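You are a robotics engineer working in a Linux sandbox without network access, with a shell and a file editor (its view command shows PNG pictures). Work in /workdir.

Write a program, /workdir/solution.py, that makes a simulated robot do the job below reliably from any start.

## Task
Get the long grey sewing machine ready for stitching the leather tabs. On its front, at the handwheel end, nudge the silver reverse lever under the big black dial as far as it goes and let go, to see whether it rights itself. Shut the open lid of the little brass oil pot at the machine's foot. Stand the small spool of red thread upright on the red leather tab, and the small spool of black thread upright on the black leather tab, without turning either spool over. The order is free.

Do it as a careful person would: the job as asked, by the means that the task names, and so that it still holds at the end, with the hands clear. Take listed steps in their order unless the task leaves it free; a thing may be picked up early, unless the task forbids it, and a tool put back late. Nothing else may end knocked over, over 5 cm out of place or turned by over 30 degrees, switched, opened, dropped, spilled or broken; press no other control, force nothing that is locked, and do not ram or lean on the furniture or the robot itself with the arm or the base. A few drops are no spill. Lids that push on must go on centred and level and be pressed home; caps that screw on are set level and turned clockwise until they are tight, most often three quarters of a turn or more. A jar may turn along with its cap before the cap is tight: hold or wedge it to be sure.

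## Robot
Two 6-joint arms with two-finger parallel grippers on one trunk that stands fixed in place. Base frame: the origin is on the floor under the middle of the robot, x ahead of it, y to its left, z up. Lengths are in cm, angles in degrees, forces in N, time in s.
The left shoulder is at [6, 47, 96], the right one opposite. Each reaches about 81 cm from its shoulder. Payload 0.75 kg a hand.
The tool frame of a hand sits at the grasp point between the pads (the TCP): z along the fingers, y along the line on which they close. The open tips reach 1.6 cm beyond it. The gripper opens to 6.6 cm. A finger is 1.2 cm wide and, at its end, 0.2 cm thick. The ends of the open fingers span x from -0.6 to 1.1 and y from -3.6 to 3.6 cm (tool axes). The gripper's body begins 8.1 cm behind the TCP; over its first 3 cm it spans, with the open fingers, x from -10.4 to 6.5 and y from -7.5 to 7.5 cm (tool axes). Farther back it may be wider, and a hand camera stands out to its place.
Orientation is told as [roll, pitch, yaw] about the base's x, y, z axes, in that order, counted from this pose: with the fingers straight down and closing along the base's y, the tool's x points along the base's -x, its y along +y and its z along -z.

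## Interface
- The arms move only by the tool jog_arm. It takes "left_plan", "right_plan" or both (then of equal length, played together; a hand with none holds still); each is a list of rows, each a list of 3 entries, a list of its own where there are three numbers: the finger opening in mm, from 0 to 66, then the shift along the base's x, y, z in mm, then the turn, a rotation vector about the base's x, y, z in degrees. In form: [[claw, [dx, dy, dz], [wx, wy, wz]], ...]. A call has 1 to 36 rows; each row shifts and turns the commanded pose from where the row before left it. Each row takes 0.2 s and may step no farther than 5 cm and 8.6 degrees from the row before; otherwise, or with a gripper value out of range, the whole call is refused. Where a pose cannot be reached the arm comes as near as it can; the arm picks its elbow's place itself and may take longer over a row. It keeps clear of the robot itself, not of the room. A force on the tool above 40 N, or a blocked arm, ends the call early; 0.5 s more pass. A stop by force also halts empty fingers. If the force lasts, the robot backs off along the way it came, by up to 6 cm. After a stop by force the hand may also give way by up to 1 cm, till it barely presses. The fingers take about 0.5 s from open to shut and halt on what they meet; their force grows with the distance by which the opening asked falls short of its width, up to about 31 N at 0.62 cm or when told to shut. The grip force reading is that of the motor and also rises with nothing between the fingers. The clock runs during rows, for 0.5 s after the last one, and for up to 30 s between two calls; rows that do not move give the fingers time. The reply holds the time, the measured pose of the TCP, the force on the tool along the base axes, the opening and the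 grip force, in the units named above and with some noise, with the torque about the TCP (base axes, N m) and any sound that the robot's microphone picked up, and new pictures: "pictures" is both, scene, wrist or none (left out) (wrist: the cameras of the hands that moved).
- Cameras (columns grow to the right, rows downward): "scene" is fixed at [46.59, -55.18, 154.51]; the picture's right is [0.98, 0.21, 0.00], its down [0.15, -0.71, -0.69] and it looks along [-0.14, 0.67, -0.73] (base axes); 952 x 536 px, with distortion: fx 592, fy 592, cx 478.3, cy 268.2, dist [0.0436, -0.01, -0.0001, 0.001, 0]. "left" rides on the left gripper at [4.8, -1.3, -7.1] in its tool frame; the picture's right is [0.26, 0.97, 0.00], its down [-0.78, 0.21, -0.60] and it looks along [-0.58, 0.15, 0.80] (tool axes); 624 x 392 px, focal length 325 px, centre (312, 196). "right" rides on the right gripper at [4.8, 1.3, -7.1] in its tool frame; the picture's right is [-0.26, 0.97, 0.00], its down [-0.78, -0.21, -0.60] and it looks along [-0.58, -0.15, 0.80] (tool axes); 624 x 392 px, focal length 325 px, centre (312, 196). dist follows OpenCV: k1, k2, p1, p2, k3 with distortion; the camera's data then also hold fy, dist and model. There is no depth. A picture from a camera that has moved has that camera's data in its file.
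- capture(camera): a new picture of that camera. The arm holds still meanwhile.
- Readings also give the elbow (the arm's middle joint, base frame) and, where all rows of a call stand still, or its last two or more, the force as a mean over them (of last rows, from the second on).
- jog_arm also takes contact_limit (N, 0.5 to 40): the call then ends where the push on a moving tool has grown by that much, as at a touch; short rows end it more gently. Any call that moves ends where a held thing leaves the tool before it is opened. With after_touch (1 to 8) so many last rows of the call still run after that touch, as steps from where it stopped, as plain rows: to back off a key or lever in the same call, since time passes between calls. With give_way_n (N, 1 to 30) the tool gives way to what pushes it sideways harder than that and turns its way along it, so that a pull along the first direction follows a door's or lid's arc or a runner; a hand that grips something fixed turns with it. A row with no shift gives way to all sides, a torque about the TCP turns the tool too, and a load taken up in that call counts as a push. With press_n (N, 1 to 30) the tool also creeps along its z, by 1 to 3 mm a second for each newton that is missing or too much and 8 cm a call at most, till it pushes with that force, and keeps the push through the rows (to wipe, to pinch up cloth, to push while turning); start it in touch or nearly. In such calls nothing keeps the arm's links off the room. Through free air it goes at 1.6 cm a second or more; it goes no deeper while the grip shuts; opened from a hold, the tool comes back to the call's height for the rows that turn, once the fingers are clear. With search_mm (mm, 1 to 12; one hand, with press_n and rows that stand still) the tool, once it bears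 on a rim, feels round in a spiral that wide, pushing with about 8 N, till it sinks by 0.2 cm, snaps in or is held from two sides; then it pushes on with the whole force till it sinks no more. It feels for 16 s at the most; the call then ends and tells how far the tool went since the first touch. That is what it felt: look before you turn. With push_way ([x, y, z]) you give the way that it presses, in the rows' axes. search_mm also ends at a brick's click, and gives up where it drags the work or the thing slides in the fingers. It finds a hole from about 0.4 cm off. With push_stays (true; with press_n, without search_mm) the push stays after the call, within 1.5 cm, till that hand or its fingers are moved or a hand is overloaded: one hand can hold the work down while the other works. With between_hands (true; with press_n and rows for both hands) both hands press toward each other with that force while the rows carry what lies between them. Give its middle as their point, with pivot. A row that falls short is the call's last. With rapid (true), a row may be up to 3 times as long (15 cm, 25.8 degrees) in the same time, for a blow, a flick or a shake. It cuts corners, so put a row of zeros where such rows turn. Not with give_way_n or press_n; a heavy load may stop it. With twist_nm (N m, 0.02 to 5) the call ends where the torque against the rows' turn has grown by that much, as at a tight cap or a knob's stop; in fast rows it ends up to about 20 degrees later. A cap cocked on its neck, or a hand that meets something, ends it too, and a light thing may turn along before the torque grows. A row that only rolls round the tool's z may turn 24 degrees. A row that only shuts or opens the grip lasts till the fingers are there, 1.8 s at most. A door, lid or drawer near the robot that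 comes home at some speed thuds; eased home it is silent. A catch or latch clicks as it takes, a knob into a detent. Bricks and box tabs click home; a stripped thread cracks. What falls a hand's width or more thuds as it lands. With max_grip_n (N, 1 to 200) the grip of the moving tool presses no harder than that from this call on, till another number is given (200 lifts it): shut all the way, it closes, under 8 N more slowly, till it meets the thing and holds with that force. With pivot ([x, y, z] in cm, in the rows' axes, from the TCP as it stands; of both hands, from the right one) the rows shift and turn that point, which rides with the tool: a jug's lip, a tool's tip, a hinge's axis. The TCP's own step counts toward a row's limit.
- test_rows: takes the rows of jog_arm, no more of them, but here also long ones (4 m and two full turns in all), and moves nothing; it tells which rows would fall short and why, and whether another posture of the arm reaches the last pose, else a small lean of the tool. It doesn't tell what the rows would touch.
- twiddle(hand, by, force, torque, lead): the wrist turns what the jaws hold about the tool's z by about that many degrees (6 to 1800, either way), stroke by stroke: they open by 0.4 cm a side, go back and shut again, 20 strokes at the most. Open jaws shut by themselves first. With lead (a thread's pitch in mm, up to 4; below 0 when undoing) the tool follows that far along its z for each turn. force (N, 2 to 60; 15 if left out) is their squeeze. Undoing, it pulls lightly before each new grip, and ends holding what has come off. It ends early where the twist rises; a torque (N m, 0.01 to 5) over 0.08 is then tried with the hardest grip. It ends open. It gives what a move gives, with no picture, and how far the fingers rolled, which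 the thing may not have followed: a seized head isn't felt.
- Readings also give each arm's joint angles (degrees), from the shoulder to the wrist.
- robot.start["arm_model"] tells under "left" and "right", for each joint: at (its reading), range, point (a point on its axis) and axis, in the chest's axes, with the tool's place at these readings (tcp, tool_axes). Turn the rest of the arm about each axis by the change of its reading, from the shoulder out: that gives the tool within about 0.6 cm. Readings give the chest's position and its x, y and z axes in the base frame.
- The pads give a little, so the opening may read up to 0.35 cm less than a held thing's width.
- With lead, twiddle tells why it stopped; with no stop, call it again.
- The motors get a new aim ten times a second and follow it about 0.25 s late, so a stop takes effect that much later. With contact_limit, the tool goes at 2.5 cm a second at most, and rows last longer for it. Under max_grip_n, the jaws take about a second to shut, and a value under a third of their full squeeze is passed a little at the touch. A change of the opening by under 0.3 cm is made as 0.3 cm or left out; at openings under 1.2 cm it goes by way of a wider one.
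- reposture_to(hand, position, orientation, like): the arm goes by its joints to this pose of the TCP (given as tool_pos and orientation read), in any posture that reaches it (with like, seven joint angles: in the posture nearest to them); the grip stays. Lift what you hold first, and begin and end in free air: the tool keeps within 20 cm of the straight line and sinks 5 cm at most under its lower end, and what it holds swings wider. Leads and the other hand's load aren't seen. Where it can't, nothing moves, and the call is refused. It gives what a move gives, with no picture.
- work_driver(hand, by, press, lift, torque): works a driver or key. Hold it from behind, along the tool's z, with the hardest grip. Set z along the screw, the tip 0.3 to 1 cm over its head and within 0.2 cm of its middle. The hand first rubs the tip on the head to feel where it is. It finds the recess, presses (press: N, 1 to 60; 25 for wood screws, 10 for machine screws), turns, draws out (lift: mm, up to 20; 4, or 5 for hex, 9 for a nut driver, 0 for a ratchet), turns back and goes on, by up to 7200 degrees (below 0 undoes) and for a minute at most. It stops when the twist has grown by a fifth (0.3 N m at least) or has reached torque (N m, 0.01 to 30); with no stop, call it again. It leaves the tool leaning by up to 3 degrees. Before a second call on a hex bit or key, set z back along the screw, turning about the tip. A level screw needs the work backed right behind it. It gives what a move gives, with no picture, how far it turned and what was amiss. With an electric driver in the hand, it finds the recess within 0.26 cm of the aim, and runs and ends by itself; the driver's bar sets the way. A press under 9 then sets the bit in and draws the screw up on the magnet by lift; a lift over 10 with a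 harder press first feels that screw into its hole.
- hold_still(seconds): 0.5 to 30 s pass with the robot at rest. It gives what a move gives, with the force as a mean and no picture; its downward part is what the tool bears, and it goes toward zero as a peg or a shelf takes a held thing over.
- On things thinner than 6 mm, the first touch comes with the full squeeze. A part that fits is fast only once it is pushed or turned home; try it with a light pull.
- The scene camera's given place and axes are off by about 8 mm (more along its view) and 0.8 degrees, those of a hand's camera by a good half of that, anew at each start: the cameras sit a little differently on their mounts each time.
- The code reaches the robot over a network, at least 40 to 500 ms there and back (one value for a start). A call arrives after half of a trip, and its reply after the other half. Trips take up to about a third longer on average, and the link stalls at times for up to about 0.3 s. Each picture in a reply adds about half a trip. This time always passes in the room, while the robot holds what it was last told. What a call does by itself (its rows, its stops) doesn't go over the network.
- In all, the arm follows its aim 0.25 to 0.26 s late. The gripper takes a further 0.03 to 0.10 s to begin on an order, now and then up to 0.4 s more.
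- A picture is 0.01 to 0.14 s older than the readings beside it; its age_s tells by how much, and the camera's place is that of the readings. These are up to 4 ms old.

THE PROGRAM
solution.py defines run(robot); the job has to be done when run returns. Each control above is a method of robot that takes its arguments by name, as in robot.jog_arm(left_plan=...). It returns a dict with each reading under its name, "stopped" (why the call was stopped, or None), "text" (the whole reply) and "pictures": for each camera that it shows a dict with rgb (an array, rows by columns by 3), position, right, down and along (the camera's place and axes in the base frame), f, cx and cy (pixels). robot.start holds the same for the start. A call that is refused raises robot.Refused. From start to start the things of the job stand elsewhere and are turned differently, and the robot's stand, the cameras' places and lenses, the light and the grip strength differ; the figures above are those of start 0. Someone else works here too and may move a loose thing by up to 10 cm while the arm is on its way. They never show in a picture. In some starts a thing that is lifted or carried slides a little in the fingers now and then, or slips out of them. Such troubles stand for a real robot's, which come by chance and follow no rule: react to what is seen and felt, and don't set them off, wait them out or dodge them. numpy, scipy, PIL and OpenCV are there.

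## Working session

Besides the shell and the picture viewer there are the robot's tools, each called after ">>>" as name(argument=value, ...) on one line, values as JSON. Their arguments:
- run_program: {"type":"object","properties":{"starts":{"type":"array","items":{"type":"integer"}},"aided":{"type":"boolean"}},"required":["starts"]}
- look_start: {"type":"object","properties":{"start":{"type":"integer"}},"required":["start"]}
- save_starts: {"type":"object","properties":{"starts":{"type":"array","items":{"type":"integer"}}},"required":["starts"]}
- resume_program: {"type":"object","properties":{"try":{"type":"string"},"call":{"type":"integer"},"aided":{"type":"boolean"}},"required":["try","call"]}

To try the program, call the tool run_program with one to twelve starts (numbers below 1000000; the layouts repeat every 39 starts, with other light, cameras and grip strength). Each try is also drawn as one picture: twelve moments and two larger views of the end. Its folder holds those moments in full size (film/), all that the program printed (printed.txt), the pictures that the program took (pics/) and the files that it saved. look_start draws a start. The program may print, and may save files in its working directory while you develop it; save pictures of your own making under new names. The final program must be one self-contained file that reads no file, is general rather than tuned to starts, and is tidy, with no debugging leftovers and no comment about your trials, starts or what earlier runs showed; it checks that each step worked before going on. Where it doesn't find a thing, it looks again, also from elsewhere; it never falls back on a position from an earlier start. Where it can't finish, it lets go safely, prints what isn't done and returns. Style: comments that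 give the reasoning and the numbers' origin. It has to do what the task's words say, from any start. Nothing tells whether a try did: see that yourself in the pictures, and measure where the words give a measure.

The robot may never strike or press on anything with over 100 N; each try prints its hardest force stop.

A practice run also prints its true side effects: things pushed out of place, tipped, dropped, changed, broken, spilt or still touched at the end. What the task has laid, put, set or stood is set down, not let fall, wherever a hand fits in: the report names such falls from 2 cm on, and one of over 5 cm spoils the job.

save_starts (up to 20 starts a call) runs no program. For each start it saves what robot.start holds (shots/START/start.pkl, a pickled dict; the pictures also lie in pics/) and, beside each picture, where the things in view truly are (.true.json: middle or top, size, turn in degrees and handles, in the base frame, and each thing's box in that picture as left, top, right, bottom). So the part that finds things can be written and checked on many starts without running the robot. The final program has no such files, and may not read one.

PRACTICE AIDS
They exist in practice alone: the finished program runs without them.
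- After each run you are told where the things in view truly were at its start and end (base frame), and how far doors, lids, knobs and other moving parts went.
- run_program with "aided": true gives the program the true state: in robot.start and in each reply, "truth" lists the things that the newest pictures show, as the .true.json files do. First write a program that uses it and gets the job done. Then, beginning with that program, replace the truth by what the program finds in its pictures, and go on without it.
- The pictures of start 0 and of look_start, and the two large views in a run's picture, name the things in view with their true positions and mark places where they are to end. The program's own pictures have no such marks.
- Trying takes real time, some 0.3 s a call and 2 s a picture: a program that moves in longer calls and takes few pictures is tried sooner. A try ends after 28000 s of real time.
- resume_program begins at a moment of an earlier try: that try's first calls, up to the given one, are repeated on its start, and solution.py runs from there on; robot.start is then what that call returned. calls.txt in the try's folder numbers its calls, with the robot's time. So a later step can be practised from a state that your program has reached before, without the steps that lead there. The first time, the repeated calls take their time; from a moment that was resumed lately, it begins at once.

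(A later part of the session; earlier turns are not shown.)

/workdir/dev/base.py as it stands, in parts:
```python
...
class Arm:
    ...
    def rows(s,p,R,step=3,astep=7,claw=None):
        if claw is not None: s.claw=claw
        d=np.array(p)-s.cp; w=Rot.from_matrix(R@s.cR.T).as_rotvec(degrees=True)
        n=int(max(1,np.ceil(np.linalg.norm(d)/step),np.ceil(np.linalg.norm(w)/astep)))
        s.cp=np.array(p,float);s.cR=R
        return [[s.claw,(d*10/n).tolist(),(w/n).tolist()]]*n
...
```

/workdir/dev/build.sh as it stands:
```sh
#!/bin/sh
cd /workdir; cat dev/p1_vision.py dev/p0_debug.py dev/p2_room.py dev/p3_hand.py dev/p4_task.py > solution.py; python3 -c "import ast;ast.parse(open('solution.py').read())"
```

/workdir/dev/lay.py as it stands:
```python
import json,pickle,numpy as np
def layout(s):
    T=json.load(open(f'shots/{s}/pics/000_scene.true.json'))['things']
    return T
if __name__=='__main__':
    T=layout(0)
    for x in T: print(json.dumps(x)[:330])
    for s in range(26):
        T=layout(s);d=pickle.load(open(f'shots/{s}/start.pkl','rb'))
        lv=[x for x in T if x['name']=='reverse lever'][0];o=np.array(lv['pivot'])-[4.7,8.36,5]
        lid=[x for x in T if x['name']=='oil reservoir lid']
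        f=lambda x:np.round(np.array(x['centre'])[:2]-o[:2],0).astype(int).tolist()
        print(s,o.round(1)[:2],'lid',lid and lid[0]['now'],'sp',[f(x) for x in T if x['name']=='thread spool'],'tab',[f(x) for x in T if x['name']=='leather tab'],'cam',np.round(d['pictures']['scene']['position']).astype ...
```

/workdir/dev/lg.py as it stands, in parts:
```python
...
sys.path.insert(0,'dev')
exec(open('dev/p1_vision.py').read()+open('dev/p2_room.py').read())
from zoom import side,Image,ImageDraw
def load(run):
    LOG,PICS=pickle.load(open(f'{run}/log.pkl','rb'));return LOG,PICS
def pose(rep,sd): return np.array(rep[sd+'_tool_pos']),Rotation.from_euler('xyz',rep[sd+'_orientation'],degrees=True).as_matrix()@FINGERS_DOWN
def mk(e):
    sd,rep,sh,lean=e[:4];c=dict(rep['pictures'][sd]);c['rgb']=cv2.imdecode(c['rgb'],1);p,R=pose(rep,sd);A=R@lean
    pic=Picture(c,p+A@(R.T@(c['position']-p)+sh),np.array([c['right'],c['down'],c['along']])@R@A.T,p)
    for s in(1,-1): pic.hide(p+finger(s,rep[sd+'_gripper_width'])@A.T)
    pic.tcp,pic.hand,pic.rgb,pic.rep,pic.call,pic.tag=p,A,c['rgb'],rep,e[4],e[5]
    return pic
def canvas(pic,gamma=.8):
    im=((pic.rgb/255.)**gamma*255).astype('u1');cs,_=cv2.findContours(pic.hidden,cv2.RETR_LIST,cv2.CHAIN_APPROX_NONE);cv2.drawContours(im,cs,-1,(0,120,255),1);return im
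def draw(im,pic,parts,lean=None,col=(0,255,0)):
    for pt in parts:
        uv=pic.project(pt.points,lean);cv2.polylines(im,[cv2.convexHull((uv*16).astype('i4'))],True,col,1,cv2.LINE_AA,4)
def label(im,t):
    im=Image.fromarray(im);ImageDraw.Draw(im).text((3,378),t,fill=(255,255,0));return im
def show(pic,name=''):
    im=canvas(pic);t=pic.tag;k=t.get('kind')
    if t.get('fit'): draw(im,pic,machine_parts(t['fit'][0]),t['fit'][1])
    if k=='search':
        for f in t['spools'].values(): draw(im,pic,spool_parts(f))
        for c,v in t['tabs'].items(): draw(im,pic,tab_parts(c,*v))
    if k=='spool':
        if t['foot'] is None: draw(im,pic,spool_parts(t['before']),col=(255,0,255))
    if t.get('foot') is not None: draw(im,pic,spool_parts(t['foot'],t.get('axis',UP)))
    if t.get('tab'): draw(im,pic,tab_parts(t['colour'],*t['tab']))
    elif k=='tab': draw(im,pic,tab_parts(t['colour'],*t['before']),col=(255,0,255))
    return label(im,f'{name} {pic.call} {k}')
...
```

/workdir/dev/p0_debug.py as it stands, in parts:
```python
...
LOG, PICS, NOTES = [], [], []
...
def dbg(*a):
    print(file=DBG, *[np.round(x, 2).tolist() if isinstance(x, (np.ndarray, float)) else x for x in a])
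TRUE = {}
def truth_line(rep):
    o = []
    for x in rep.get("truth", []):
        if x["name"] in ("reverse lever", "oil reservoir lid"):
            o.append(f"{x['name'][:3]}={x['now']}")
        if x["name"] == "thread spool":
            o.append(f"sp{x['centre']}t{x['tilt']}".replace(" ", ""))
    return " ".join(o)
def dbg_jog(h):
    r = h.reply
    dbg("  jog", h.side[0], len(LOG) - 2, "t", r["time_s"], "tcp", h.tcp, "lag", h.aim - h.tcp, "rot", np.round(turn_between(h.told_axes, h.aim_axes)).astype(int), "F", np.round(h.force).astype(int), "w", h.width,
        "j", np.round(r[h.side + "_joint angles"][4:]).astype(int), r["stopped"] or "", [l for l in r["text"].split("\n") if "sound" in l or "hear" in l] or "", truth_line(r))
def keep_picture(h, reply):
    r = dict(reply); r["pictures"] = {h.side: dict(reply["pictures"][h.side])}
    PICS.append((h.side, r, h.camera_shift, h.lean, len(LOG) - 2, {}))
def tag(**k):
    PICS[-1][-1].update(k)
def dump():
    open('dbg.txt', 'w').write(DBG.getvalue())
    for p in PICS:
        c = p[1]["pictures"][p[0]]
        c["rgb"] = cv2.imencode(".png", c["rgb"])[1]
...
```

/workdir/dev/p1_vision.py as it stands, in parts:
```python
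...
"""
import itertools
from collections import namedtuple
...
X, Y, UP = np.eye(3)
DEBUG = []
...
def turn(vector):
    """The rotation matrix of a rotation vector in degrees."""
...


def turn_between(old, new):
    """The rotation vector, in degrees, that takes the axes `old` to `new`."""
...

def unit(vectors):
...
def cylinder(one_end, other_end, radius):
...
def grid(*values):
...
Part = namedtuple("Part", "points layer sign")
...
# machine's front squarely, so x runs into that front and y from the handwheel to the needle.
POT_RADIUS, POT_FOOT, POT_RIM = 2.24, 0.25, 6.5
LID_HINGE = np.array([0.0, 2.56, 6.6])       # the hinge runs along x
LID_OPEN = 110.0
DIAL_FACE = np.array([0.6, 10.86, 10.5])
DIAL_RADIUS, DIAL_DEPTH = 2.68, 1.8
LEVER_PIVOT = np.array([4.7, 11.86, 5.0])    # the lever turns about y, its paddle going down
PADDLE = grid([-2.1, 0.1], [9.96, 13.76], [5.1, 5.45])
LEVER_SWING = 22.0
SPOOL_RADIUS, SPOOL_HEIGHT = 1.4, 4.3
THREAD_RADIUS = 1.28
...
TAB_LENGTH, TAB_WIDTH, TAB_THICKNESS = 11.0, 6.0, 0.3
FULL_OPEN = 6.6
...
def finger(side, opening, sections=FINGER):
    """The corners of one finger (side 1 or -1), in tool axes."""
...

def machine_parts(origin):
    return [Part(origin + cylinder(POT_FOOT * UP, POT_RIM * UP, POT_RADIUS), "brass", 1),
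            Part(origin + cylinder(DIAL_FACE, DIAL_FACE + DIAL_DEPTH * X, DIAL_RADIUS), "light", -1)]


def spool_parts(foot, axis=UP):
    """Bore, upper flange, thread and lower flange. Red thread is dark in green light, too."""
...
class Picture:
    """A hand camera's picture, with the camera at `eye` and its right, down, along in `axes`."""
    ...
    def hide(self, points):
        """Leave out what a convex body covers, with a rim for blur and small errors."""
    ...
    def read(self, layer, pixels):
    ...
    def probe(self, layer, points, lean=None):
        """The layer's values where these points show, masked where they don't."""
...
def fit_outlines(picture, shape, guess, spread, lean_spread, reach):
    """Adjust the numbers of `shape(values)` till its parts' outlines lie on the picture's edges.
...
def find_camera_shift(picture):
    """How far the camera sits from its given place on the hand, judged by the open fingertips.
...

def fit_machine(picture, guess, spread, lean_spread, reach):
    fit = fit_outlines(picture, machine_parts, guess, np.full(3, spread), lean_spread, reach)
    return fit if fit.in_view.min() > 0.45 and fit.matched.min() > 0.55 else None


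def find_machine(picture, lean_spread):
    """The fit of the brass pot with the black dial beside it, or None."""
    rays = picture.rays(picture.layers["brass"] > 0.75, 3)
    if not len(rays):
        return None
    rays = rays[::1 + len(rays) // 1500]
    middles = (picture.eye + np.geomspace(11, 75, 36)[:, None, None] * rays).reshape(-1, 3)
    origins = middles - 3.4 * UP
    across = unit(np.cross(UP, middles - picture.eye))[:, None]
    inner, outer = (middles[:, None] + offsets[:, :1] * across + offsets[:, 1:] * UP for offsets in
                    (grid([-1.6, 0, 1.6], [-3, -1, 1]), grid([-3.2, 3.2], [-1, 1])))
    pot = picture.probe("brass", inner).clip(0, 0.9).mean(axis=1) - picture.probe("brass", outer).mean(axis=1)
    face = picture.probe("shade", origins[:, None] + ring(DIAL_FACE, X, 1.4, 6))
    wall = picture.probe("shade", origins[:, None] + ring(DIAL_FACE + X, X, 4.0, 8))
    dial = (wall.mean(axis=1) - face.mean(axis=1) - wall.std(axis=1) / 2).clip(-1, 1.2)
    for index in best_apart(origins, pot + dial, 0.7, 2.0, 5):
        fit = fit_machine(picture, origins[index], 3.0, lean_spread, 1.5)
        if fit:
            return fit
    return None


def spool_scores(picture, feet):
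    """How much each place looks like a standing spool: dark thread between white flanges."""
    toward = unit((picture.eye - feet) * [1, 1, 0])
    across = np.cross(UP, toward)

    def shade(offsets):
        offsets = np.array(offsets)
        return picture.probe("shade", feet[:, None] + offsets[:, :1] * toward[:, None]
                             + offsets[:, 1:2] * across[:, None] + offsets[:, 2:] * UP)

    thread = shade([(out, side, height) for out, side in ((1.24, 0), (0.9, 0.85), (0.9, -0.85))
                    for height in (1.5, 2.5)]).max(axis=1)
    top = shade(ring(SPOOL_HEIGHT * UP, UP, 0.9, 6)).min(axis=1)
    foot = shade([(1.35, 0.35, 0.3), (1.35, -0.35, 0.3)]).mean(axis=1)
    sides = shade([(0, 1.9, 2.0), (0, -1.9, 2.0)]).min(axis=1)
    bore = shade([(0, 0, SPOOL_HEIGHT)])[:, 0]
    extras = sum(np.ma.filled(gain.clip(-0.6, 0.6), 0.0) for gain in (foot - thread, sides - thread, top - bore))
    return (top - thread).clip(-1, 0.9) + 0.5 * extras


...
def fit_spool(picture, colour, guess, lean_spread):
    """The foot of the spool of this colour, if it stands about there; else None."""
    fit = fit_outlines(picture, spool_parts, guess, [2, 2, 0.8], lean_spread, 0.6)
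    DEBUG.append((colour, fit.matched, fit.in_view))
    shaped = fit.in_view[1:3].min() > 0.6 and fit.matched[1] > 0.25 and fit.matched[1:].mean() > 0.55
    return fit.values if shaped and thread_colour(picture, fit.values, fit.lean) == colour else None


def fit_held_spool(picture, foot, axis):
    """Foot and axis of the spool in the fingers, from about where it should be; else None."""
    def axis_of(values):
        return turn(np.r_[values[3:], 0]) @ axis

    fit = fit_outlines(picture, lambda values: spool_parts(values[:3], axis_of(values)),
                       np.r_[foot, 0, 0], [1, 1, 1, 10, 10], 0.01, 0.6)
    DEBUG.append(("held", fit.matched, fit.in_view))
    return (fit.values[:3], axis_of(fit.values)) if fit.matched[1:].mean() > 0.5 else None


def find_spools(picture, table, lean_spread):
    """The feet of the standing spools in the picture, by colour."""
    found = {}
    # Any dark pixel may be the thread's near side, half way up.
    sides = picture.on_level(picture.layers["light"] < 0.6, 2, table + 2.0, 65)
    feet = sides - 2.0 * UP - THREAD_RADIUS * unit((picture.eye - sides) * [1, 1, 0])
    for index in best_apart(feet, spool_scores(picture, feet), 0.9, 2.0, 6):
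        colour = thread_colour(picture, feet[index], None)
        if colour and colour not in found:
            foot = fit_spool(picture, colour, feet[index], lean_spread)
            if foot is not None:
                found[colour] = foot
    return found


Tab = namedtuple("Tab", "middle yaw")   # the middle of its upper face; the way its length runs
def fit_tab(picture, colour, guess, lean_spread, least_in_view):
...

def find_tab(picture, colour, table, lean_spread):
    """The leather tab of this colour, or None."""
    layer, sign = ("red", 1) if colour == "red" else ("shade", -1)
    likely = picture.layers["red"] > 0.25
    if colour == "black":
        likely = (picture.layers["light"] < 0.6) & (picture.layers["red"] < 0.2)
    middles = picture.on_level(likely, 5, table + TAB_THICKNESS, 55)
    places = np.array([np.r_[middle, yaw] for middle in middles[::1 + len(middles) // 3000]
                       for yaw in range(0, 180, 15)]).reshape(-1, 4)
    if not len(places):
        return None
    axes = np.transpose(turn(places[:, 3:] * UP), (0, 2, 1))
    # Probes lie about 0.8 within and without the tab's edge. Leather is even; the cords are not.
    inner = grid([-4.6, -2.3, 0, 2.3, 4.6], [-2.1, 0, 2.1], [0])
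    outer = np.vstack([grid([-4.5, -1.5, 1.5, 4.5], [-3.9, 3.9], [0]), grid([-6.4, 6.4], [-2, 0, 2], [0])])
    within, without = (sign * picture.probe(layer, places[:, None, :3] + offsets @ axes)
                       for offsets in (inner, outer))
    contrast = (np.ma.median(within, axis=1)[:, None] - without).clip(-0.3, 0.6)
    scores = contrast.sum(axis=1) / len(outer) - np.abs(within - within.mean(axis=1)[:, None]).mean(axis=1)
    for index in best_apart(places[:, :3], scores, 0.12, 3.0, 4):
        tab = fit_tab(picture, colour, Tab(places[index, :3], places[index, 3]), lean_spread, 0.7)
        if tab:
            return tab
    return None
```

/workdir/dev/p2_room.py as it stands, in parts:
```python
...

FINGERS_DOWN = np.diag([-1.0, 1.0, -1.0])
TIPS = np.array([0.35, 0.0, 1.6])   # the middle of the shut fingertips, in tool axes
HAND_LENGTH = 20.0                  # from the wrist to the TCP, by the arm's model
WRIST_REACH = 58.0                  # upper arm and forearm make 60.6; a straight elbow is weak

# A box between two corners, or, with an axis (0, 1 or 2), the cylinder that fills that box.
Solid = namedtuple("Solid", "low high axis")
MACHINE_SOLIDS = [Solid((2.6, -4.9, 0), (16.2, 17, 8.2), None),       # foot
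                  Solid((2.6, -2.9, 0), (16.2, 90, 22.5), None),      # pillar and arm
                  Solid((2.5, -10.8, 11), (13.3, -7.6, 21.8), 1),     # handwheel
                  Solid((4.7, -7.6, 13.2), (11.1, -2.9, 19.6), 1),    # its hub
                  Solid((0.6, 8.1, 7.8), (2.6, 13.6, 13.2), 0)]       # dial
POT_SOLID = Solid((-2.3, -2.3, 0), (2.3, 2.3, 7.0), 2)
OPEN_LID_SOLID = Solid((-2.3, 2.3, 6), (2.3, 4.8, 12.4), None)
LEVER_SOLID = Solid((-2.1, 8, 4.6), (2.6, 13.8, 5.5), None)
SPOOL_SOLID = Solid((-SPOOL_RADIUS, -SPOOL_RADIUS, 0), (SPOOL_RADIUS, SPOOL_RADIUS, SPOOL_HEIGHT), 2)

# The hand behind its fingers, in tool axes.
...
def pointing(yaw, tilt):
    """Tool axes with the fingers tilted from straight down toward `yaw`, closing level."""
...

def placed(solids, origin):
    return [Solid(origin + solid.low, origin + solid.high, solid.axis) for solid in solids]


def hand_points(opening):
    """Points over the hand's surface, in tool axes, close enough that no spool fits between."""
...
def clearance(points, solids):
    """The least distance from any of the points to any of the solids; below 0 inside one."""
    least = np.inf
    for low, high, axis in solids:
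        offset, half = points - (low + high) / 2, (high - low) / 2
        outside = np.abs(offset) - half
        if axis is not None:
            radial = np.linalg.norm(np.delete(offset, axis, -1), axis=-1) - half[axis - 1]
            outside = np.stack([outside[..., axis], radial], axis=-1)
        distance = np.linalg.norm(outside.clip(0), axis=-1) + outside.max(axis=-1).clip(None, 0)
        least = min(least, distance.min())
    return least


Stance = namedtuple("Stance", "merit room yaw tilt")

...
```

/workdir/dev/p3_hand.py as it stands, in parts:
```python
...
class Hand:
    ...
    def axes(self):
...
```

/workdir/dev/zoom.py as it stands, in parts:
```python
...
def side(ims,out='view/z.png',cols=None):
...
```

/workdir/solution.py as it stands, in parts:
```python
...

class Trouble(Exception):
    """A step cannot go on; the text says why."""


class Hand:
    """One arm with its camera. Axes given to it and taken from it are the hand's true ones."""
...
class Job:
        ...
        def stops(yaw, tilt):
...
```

View /workdir/view/z.png

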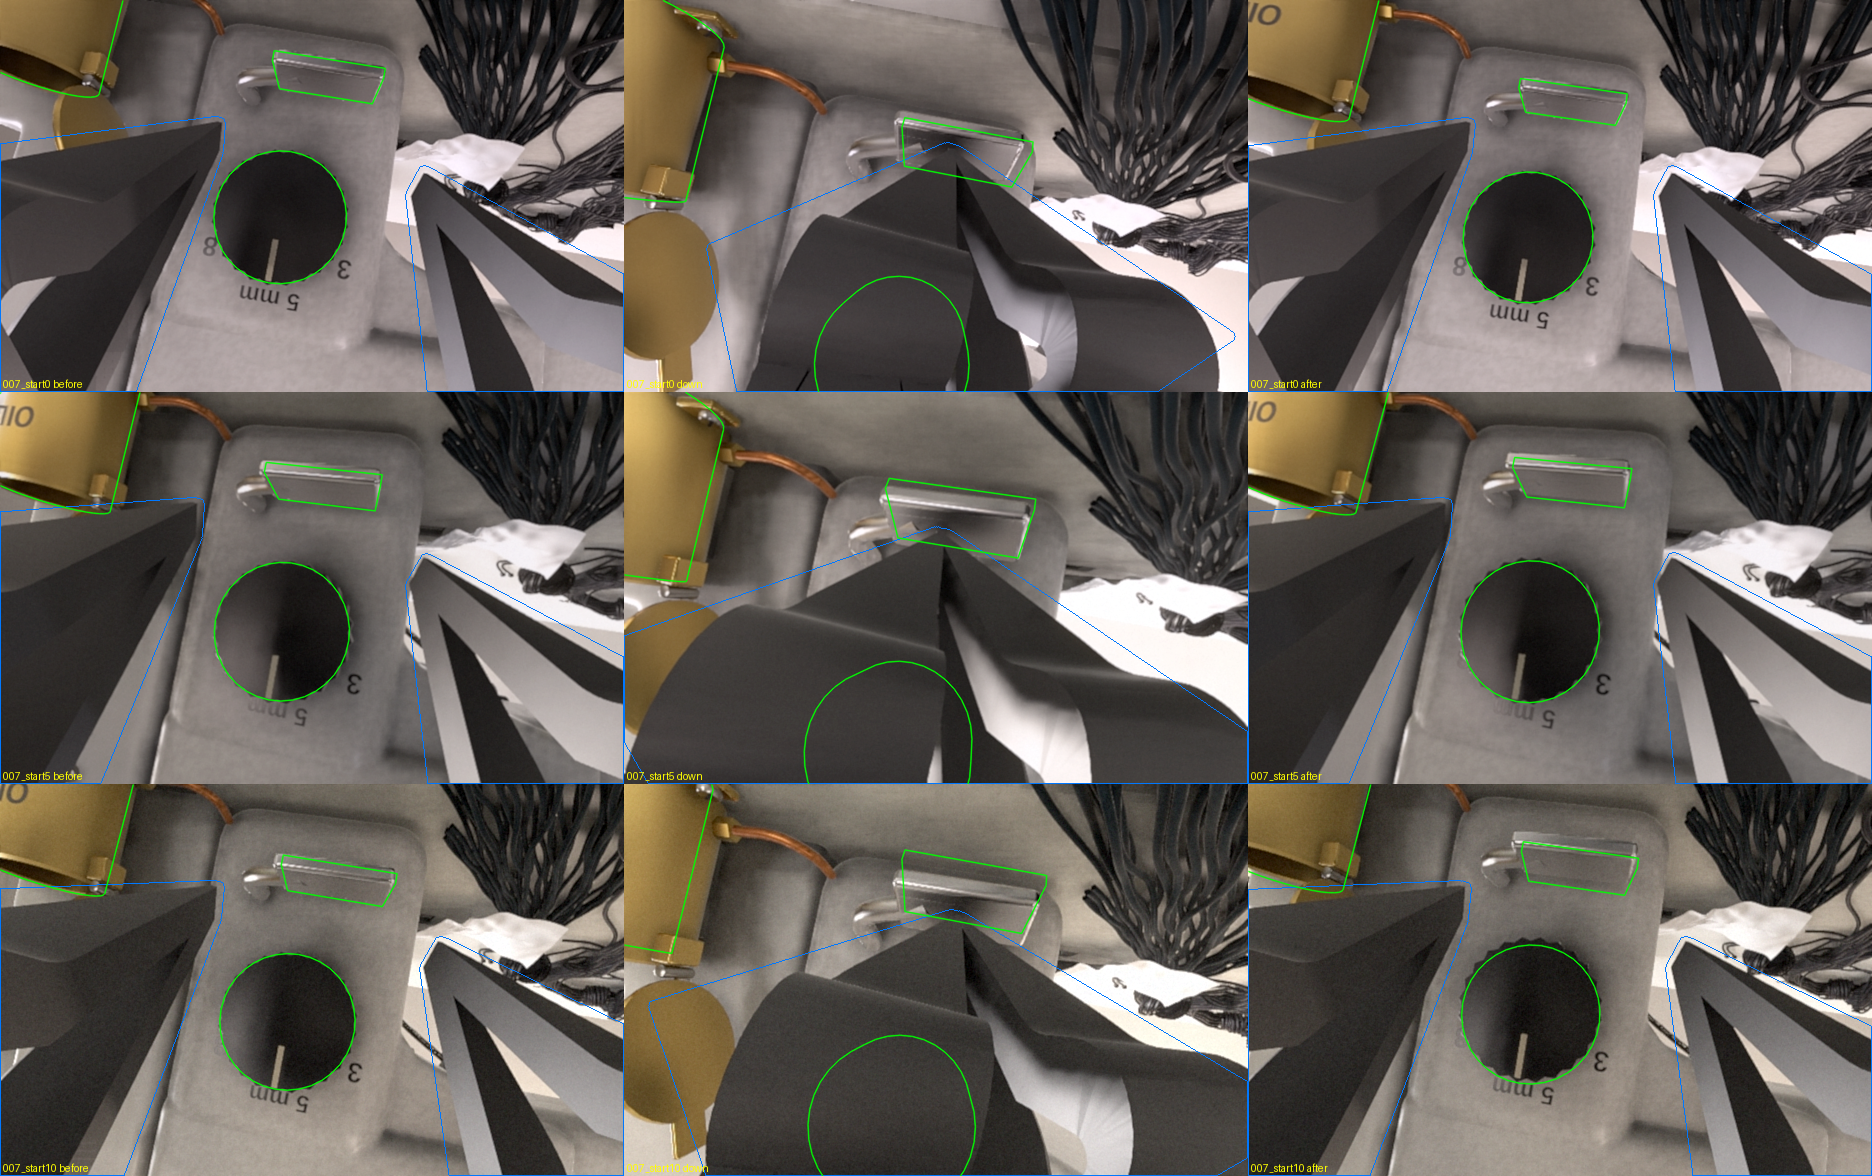

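```bash
cd /workdir; cat > dev/z6.py <<'E'
exec(open('dev/lg.py').read().split("if __name__")[0])
ims=[]
for run in ['007_start0','007_start5','007_start10']:
    L,P=load('runs/'+run)
    k=[i for i,e in enumerate(P) if e[5].get('kind')=='lid'][0]
    for e in P[k-1:k+2]:
        pic=mk(e);ims.append(show(pic,run))
side(ims,cols=3)
E
python3 dev/z6.py; python3 -c "
import json
for x in json.load(open('shots/0/pics/000_scene.true.json'))['things']: print(json.dumps(x)[:400])"
```

```text
{"name": "reverse lever", "centre": [52.8, 17.5, 87.1], "handles": [[52.2, 18.5, 87.5]], "moves": "turns", "axis": [0.0, -1.0, 0.0], "pivot": [58.0, 15.0, 87.0], "now": -0.0, "shut_open": [0.0, 22.0], "box": [605, 236, 621, 254]}
{"name": "oil reservoir lid", "centre": [53.3, 10.1, 91.2], "handles": [[53.3, 11.1, 93.9]], "moves": "turns", "axis": [-1.0, 0.0, 0.0], "pivot": [53.3, 9.2, 88.6], "now": 110.0, "shut_open": [0.0, 110.0], "box": [604, 244, 636, 283]}
{"name": "thread spool", "centre": [39.4, -7.7, 84.1], "size": [2.8, 2.8, 4.3], "yaw": 25.0, "tilt": 0, "foot_top_z": [82.0, 86.3], "box": [495, 355, 516, 388]}
{"name": "leather tab", "centre": [45.4, -18.5, 82.1], "size": [6.0, 11.0, 0.3], "yaw": -90.0, "tilt": 0, "foot_top_z": [82.0, 82.3], "box": [489, 428, 578, 486]}
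{"name": "thread spool", "centre": [52.3, -3.6, 84.1], "size": [2.8, 2.8, 4.3], "yaw": 166.0, "tilt": 0, "foot_top_z": [82.0, 86.3], "box": [587, 348, 611, 381]}
{"name": "leather tab", "centre": [32.0, 7.0, 82.3], "size": [6.0, 11.0, 0.3], "yaw": -180.0, "tilt": 2, "foot_top_z": [82.0, 82.6], "box": [453, 269, 501, 324]}
{"name": "thread take-up lever", "centre": [56.4, 77.1, 100.9], "moves": "turns", "axis": [0.0, -1.0, 0.0], "pivot": [59.5, 77.1, 99.8], "now": 0.0, "shut_open": [0.0, 45.0], "box": [657, 12, 668, 17]}
{"name": "thread tension knob", "centre": [55.6, 73.6, 96.7], "handles": [[55.6, 73.6, 96.7]], "moves": "turns", "axis": [1.0, 0.0, 0.0], "pivot": [56.3, 73.6, 96.7], "now": 120.0, "shut_open": [0.0, 240.0], "box": [650, 31, 660, 51]}
{"name": "loose elastic cord", "centre": [44.6, 64.2, 82.2], "corners": [[32.3, 63.5, 82.1], [52.5, 54.3, 82.3], [52.5, 60.6, 82.3], [38.5, 68.7, 82.1]], "top_z": 82.3, "box": [534, 104, 626, 145]}
{"name": "loose elastic cord", "centre": [44.4, 59.6, 82.1], "corners": [[35.0, 63.7, 82.1], [50.6, 51.4, 82.2], [50.6, 51.4, 82.2], [35.0, 63.7, 82.1]], "top_z": 82.2, "box": [546, 114, 613, 155]}
{"name": "handwheel", "centre": [61.2, -1.2, 98.4], "handles": [[61.2, -2.5, 98.4]], "moves": "turns", "axis": [0.0, 1.0, 0.0], "pivot": [61.2, -0.9, 98.4], "now": 0.0, "shut_open": [0.0, 360.0], "box": [643, 252, 737, 341]}
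{"name": "presser foot", "centre": [63.1, 81.6, 85.8], "moves": "slides", "axis": [0.0, 0.0, 1.0], "now": 0.79, "shut_open": [0.0, 1.1]}
{"name": "bobbin slide plate", "centre": [60.4, 85.1, 82.1], "handles": [[60.4, 87.0, 82.2]], "moves": "slides", "axis": [0.0, 1.0, 0.0], "now": 0.0, "shut_open": [0.0, 5.0], "box": [648, 73, 662, 85]}
{"name": "stitch length dial", "centre": [54.8, 17.5, 92.5], "handles": [[54.8, 17.5, 92.5]], "moves": "turns", "axis": [1.0, 0.0, 0.0], "pivot": [55.7, 17.5, 92.5], "now": 60.0, "shut_open": [0.0, 120.0], "box": [625, 209, 644, 246]}
```

View /workdir/view/z.png

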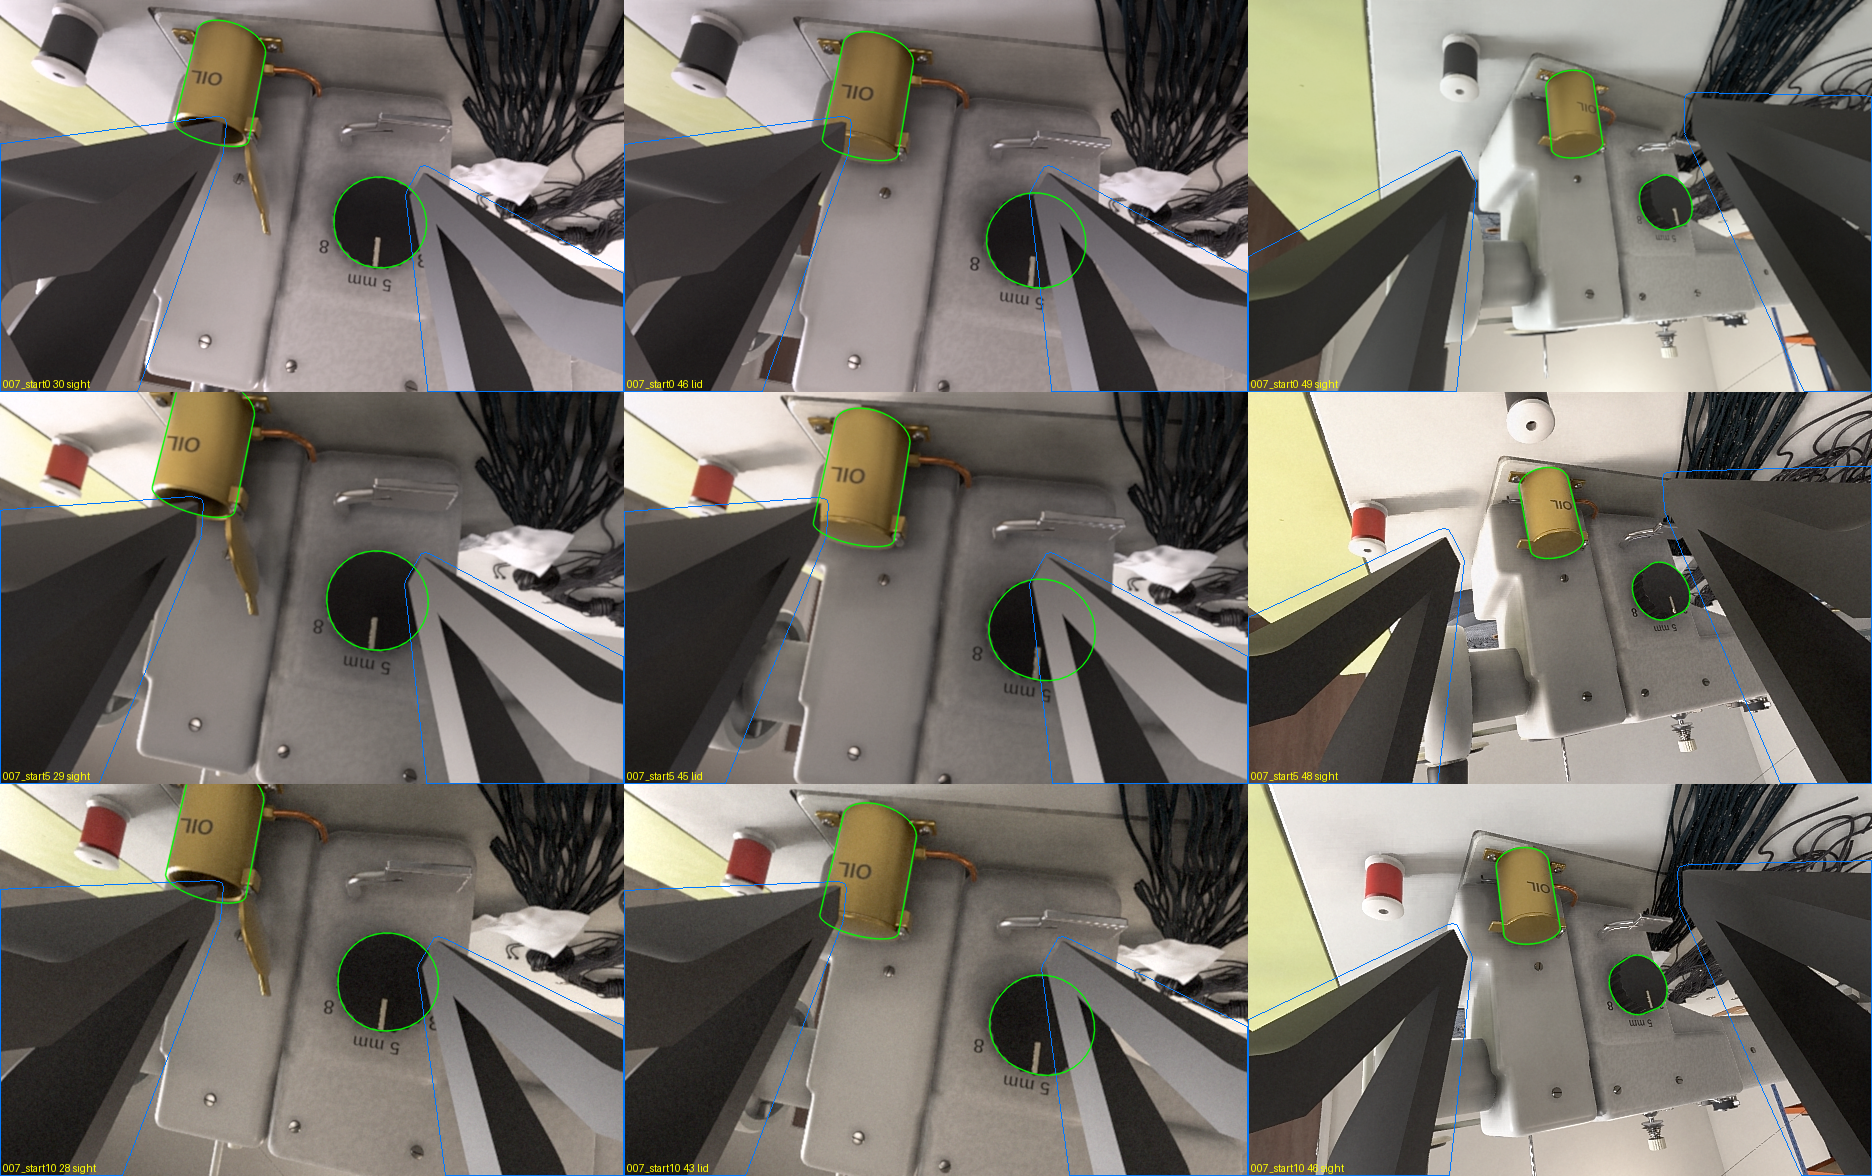

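```bash
cd /workdir; cat > dev/z6.py <<'E'
exec(open('dev/lg.py').read().split("if __name__")[0])
from lay import layout
def wr(sh,tcp,axes):
    w=tcp-20*axes[:,2]-sh;r=np.linalg.norm(w);out=unit(w*[1,1,0]);lev=np.cross(UP,out)
    s=np.arcsin(w[2]/r)-np.arccos(np.clip((r*r+30**2-30.59**2)/(60*r),-1,1));f=np.cos(s)*out+np.sin(s)*UP
    s2=np.arcsin(w[2]/r)-np.arccos(min(r/60.6,1));f=np.cos(s2)*out+np.sin(s2)*UP
    F=np.stack([np.cross(lev,f),lev,f],-1)
    return Rotation.from_matrix(F.T@axes).as_euler('ZYZ',degrees=True)
L,P=load('runs/007_start9')
for sd,r in L[5::12]:
    p,R=pose(r,sd);print(sd,np.round(wr(np.array([6,47 if sd=='left' else -47,96.]),p,R)),r[sd+'_joint angles'][4:])
for run in ['006_start0','006_start3','007_start1','007_start5','007_start9','007_start10','007_start18']:
    L,P=load('runs/'+run);s=int(run.split('t')[-1])
    o=np.array([x for x in layout(s) if x['name']=='reverse lever'][0]['pivot'])-[4.7,8.36,5]
    k=[i for i,e in enumerate(P) if e[5].get('kind')=='lid'][0]
    pic=mk(P[k+1]);line=run
    for rim in(6.5,6.7,6.9):
        POT_RIM=rim
        f=fit_outlines(pic,machine_parts,P[k+1][5]['fit'][0],np.full(3,3.),3,1.2)
        line+=f' | {np.round(f.values-o,1)} {np.round(f.matched,2)}'
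    sp=[e[5]['foot'] for e in P if e[5].get('kind')=='held']
    tr=[np.r_[x['centre'][:2],82] for x in layout(s) if x['name']=='thread spool']
    print(line,[np.round(min((a-t for t in tr),key=np.linalg.norm),1) for a in sp])
E
python3 dev/z6.py
```

```text
left [ 19.  84. -57.] [-19.1, 83.4, 56.7]
left [ 56.  35. -79.] [-56.1, 34.7, 79.3]
left [ 52.  38. -74.] [-52.1, 37.5, 74.9]
left [ 39.  40. -54.] [-38.9, 40.2, 54.1]
right [-16.  40.  27.] [-15.7, 39.1, 27.4]
right [ 52.  22. -72.] [52.5, 22.0, -72.7]
right [ 6. 12. -8.] [6.5, 11.5, -8.8]
right [ 7.  9. -9.] [8.0, 8.3, -10.2]
right [ 163.    3. -166.] [166.0, 4.3, -168.6]
006_start0 | [-0.3  0.3  1.3] [0.8  0.93] | [-0.3  0.1  0.4] [0.86 0.93] | [-0.3 -0.2 -0.5] [0.89 0.91] [array([-0.1,  0.3,  0.3])]
006_start3 | [-0.6  0.5  1.1] [0.84 0.94] | [-0.3  0.1  0.2] [0.89 0.94] | [-0.3 -0.3 -0.7] [0.91 0.94] [array([-0. ,  0.2,  0.1]), array([-0. ,  0.2,  0.1])]
007_start1 | [-0.5  0.3  1.4] [0.81 0.84] | [-0.   0.   0.5] [0.83 0.86] | [-0.  -0.3 -0.5] [0.83 0.86] [array([ 0.1,  0.3, -0.1]), array([-0.2,  0.3,  0.1])]
007_start5 | [-0.5  0.4  1.5] [0.78 0.93] | [-0.   0.   0.6] [0.83 0.95] | [-0.1 -0.3 -0.3] [0.86 0.95] [array([-0.1,  0.3,  0.1]), array([-0.2,  0.5,  0. ])]Traceback (most recent call last):
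  File "/workdir/dev/z6.py", line 19, in <module>
    f=fit_outlines(pic,machine_parts,P[k+1][5]['fit'][0],np.full(3,3.),3,1.2)
                                     ~~~~~~~~~~~~~~~~^^^
TypeError: 'NoneType' object is not subscriptable
```

```bash
cd /workdir; cat > dev/z6.py <<'E'
exec(open('dev/lg.py').read().split("if __name__")[0])
L,P=load('runs/007_start9')
k=[i for i,e in enumerate(P) if e[5].get('kind')=='lid'][0]
ims=[]
for e in P[k+1:k+3]:
    pic=mk(e);im=canvas(pic)
    f=fit_outlines(pic,machine_parts,P[k][5]['fit'][0],np.full(3,1.5),3.5,1.2);print(f)
    draw(im,pic,machine_parts(f.values),f.lean);ims.append(label(im,''))
ims+= [show(mk(e)) for e in P if e[5].get('kind') in('tab',)]
side(ims,cols=3)
E
python3 dev/z6.py; grep -h "^right camera" runs/007*/dbg.txt
```

```text
Fit(values=array([52.71406852, -2.26240071, 83.23157764]), lean=array([ 0.78735751,  0.80800584, -1.36411756]), in_view=array([1.        , 0.33333333]), matched=array([0.734375, 1.      ]))
Fit(values=array([52.82607398, -2.2846565 , 83.31567294]), lean=array([ 0.85009564,  0.35404597, -1.53796464]), in_view=array([1.        , 0.52542373]), matched=array([0.796875, 1.      ]))
right camera [-0.11, -0.53, 0.32] 0.97
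right camera [0.0, -0.59, 0.59] 0.82
right camera [0.03, -0.55, 0.54] 0.77
right camera [-0.0, -0.55, 0.57] 0.77
right camera [0.0, -0.59, 0.58] 0.95
right camera [-0.4, -0.34, 0.09] 0.83
right camera [-0.34, -0.37, 0.09] 0.89
right camera [-0.01, -0.09, 0.51] 0.92
right camera [-0.38, -0.04, -0.14] 1.0
right camera [0.26, 0.85, -0.44] 0.94
```

View /workdir/view/z.png

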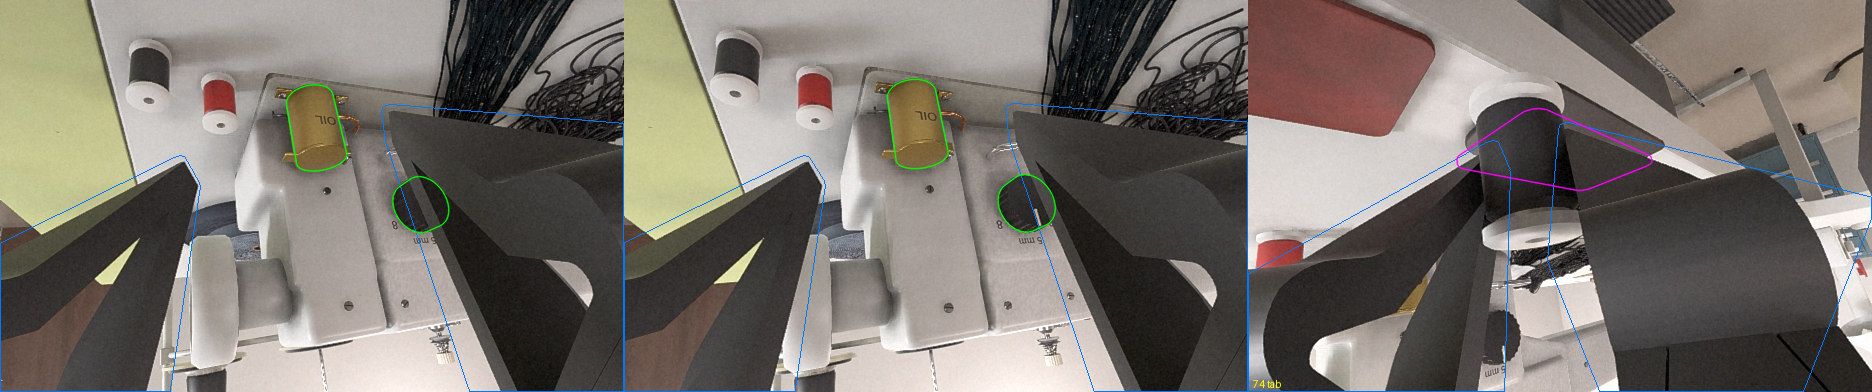

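```bash
cd /workdir; mkdir -p dev/v1; cp dev/p?_*.py dev/lg.py dev/v1/
python3 - <<'E'
import re
s=open('dev/p2_room.py').read()
s=s.replace('''HAND_LENGTH = 20.0                  # from the wrist to the TCP, by the arm's model
WRIST_REACH = 58.0                  # upper arm and forearm make 60.6; a straight elbow is weak
''','''# By the arm's model: from the wrist to the TCP; upper arm and forearm, which are about equal.
HAND_LENGTH, ARM_LENGTH = 20.0, 60.6
''')
s=s.replace('''                  Solid((0.6, 8.1, 7.8), (2.6, 13.6, 13.2), 0)]       # dial
POT_SOLID = Solid((-2.3, -2.3, 0), (2.3, 2.3, 7.0), 2)
OPEN_LID_SOLID = Solid((-2.3, 2.3, 6), (2.3, 4.8, 12.4), None)
LEVER_SOLID = Solid((-2.1, 8, 4.6), (2.6, 13.8, 5.5), None)
SPOOL_SOLID = Solid((-SPOOL_RADIUS, -SPOOL_RADIUS, 0), (SPOOL_RADIUS, SPOOL_RADIUS, SPOOL_HEIGHT), 2)
''','''                  Solid((0.6, 8.1, 7.8), (2.6, 13.6, 13.2), 0)]       # dial
FITTING_SOLIDS = [Solid((-2.3, -2.3, 0), (2.3, 2.3, 7.0), 2),         # oil pot
                  Solid((-2.1, 8, 4.6), (2.6, 13.8, 5.5), None)]      # lever
OPEN_LID_SOLID = Solid((-2.3, 2.3, 6), (2.3, 4.8, 12.4), None)
''')
s=s.replace('''def placed(solids, origin):
    return [Solid(origin + solid.low, origin + solid.high, solid.axis) for solid in solids]
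''','''def spool_solid(foot):
    return Solid(foot - SPOOL_RADIUS * (X + Y), foot + SPOOL_RADIUS * (X + Y) + SPOOL_HEIGHT * UP, 2)
''')
s=s.replace("offset, half = points - (low + high) / 2, (high - low) / 2","offset, half = points - np.add(low, high) / 2, np.subtract(high, low) / 2")
s=s[:s.index('Stance = namedtuple')]+'''def ease(hand, positions, axes):
    """The arm's least margin over these poses of the TCP, in cm of reach or 3 to 10 degrees of a
    joint. It is 0 a little short of each limit, and where the wrist comes within 12 degrees of
    straight: there the joints on either side of it would have to whirl round."""
    axes = axes @ hand.lean.T
    wrists = positions - HAND_LENGTH * axes[..., 2] - hand.shoulder
    reach = np.linalg.norm(wrists, axis=1, keepdims=True)
    slope = np.arcsin(wrists[:, 2:] / reach) - np.arccos((reach / ARM_LENGTH).clip(0, 1))
    outward = unit(wrists * [1, 1, 0])
    forearm, level = np.cos(slope) * outward + np.sin(slope) * UP, np.cross(UP, outward)
    from_forearm = np.stack([np.cross(level, forearm), level, forearm], axis=1) @ axes
    twist, bend, roll = np.abs(Rotation.from_matrix(from_forearm).as_euler("ZYZ", degrees=True)).T
    return min(ARM_LENGTH - 1.5 - reach.max(), reach.min() - 16, (bend.min() - 12) / 3,
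               (120 - bend.max()) / 3, (160 - twist.max()) / 10, (165 - roll.max()) / 10)


Stance = namedtuple("Stance", "merit room yaw tilt")


def best_stance(hand, stops, points, solids, tilt, asides=range(-70, 71, 10)):
    """The best yaw for a hand so tilted, whose TCP has to pass through `stops(yaw, tilt)`.

    Room and ease count up to 3 cm, well over what the looks leave in doubt. Beyond that, the
    hand had best point away from its shoulder; `asides` are the turns from there to be tried.
    """
    best = Stance(-np.inf, -np.inf, 0.0, tilt)
    outward = stops(0.0, tilt)[0] - hand.shoulder
    for aside in sorted(asides, key=abs):
        yaw = np.degrees(np.arctan2(outward[1], outward[0])) + aside
        axes, path = pointing(yaw, tilt), stops(yaw, tilt)
        margin = ease(hand, path, axes)
        cost = 0.015 * abs(aside) + 0.3 * max(3.0 - margin, 0)
        if margin > 0 and 3.0 - cost > best.merit:
            room = clearance(path[:, None] + points @ axes.T, solids)
            best = max(best, Stance(min(room, 3.0) - cost, room, yaw, tilt))
    return best


def route(hand, position, axes, points, solids, level=False):
    """Poses 4 cm and 12 degrees apart at most, on the shortest way there with one corner that
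    leaves 2.5 cm of room and some ease, or as much as its ends do. Unless the hand has to stay
    `level`, the corner may be raised, with the fingers lowered to keep the wrist bent."""
    def margins(path, turned):
        cloud = path[:, None] + points @ np.transpose(turned, (0, 2, 1))
        return np.array([clearance(np.vstack([cloud, (cloud[1:] + cloud[:-1]) / 2]), solids),
                         ease(hand, path, turned)])

    def leg(start, start_axes, end, end_axes):
        rotation = turn_between(start_axes, end_axes)
        count = int(max(np.linalg.norm(end - start) / 4, np.linalg.norm(rotation) / 12)) + 1
        shares = np.arange(1, count + 1)[:, None] / count
        return start + shares * (end - start), turn(shares * rotation) @ start_axes

    at_ends = np.minimum(margins(hand.tcp[None], hand.axes[None]), margins(position[None], axes[None]))
    wanted = np.minimum([2.5, 1.0], at_ends - 0.3)
    halfway = turn(turn_between(hand.axes, axes) / 2) @ hand.axes
    spread = np.arange(-20, 21, 5)
    detours = grid(spread, spread, [0], [0]) if level else grid(spread, spread, [0, 7], [0, 25])
    best, best_spare = None, np.full(2, -np.inf)
    for *offset, lowering in detours[np.argsort(np.linalg.norm(detours * [1, 1, 1, 0.2], axis=1))]:
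        corner = (hand.tcp + position) / 2 + offset, turn(lowering * halfway[:, 1]) @ halfway
        path, turned = map(np.concatenate, zip(leg(hand.tcp, hand.axes, *corner), leg(*corner, position, axes)))
        if ease(hand, path, turned) - wanted[1] > best_spare.min():
            spare = margins(np.vstack([hand.tcp, path]), np.vstack([[hand.axes], turned])) - wanted
            if spare.min() > best_spare.min():
                best, best_spare = list(zip(path, turned)), spare
                dbg("  route", np.array(offset), lowering, spare + wanted)
        if best_spare.min() >= 0:
            return best
    if (best_spare + wanted < [0.5, -1.0]).any():
        raise Trouble(f"there is no free way for the {hand.side} hand")
    return best
'''
s=s.replace('''FINGERS_DOWN = np.diag''','''class Trouble(Exception):
    """A step cannot go on; the text says why."""


FINGERS_DOWN = np.diag''')
open('dev/p2_room.py','w').write(s)

s=open('dev/p1_vision.py').read()
s=s.replace("POT_RADIUS, POT_FOOT, POT_RIM = 2.24, 0.25, 6.5\n","POT_RADIUS, POT_FOOT, POT_RIM, LID_TOP = 2.24, 0.25, 6.5, 6.78\n")
s=s.replace("LID_OPEN = 110.0\n","")
s=s.replace('''PADDLE = grid([-2.1, 0.1], [9.96, 13.76], [5.1, 5.45])
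LEVER_SWING = 22.0
''','''PADDLE = np.array([-1.0, 11.86, 5.45])       # the middle of its top, which is 2.2 by 3.8
''')
s=s.replace('''def machine_parts(origin):
    return [Part(origin + cylinder(POT_FOOT * UP, POT_RIM * UP, POT_RADIUS), "brass", 1),''','''def machine_parts(origin, pot_top):
    return [Part(origin + cylinder(POT_FOOT * UP, pot_top * UP, POT_RADIUS), "brass", 1),''')
s=s.replace('''def fit_machine(picture, guess, spread, lean_spread, reach):
    fit = fit_outlines(picture, machine_parts, guess, np.full(3, spread), lean_spread, reach)
    return fit if fit.in_view.min() > 0.45 and fit.matched.min() > 0.55 else None


def find_machine(picture, lean_spread):''','''def fit_machine(picture, pot_top, guess, spread, lean_spread, least_in_view=0.45):
    fit = fit_outlines(picture, lambda origin: machine_parts(origin, pot_top), guess,
                       np.full(3, spread), lean_spread, 0.6 + 0.3 * spread)
    DEBUG.append(("machine", fit.matched, fit.in_view))
    return fit if fit.in_view.min() > least_in_view and fit.matched.min() > 0.55 else None


def find_machine(picture, pot_top, lean_spread):''')
s=s.replace("fit = fit_machine(picture, origins[index], 3.0, lean_spread, 1.5)","fit = fit_machine(picture, pot_top, origins[index], 3.0, lean_spread)")
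s=s.replace('''def spool_scores(picture, feet):''','''def lever_swing(before, after):
    """By how many degrees the lever is lower in the picture `after` than in `before`, or None.
    Silver on grey has no clear outline, so the glints on and around the paddle are matched."""
    patch = PADDLE + grid(np.linspace(-1.5, 1.0, 26), np.linspace(-1.6, 1.6, 9), [0])
    pattern, angles = before.probe("light", patch), np.arange(-4, 27)
    swung = LEVER_PIVOT + (patch - LEVER_PIVOT) @ turn(angles[:, None] * Y)
    likeness = np.ma.filled([np.ma.corrcoef(pattern, seen)[0, 1] for seen in after.probe("light", swung)], 0)
    DEBUG.append(("lever", likeness))
    return angles[likeness.argmax()] if likeness.max() > 0.5 else None


def lid_looks_shut(picture):
    """No brass stands above the pot, and its mouth is no dark hole."""
    above = picture.probe("brass", grid([0], np.arange(-2, 5, 0.15), np.arange(9, 12.5, 0.3)))
    mouth = picture.probe("shade", grid(np.linspace(-1.2, 1.2, 7), np.linspace(-1.2, 1.2, 7), [POT_RIM]))
    wall = picture.probe("shade", grid([-POT_RADIUS], np.linspace(-1, 1, 5), [1, 2, 5]))
    DEBUG.append(("lid", above.count() / above.size, (above > 0.75).mean(), mouth.count() / mouth.size, (mouth < np.ma.median(wall) - 0.5).mean()))
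    return bool(above.count() > above.size / 2 and (above > 0.75).mean() < 0.01
                and mouth.count() > mouth.size / 3 and (mouth < np.ma.median(wall) - 0.5).mean() < 0.15)


def spool_scores(picture, feet):''')
s=s.replace("def find_spools(picture, table, lean_spread):","def find_spools(picture, lean_spread):").replace("2, table + 2.0, 65)","2, 2.0, 65)")
s=s.replace("def find_tab(picture, colour, table, lean_spread):","def find_tab(picture, colour, lean_spread):").replace("5, table + TAB_THICKNESS, 55)","5, TAB_THICKNESS, 55)")
s=s.replace('''    shaped = fit.in_view[1:3].min() > 0.6 and fit.matched[1] > 0.25 and fit.matched[1:].mean() > 0.55
''','''    shaped = fit.in_view[1:3].min() > 0.6 and max(fit.matched[2], fit.matched[1::2].mean()) > 0.6
''')
open('dev/p1_vision.py','w').write(s)
E
cat > dev/p3_hand.py <<'E'


# ---------------------------------------------------------------------------------------------
# The hands
# ---------------------------------------------------------------------------------------------

class Hand:
    """One arm with its camera. Places are told from `origin`, which is where this hand last saw
    the machine; axes given to it and taken from it are the hand's true ones."""

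    def __init__(self, robot, side):
        self.robot, self.side = robot, side
        start = robot.start
        self.origin = np.zeros(3)
        self.shoulder = np.add(start["chest position"], start["arm_model"][side]["point"][1])
        self.lean = np.eye(3)           # from the axes that the motors tell to the true ones
        self.lean_spread = 3.0          # how well that is known: 2 to 6 degrees to begin with
        self.camera_shift, self.camera_match, self.palest = np.zeros(3), 0.0, None
        self.opening = FULL_OPEN
        self.note(start)
        self.aim, self.aim_axes = self.tcp, self.told_axes      # the commanded pose
        self.picture()

    def note(self, reply):
        LOG.append((self.side, reply))  # DEBUG
        self.reply = reply
        self.tcp = reply[self.side + "_tool_pos"] - self.origin
        angles = reply[self.side + "_orientation"]
        self.told_axes = Rotation.from_euler("xyz", angles, degrees=True).as_matrix() @ FINGERS_DOWN
        self.width = reply[self.side + "_gripper_width"]
        self.force = np.linalg.norm(reply[self.side + "_wrist_force"])

    @property
    def axes(self):
        return self.told_axes @ self.lean

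    @property
    def tips(self):
        return self.tcp + self.axes @ TIPS

    @property
    def holds(self):
        # The thread is 2.56 thick, the flanges 2.8, and the pads read up to 0.35 less.
        return self.opening == 0 and 1.9 < self.width < 3.2

    def picture(self):
        """The picture of the last reply."""
        data = self.reply["pictures"][self.side]
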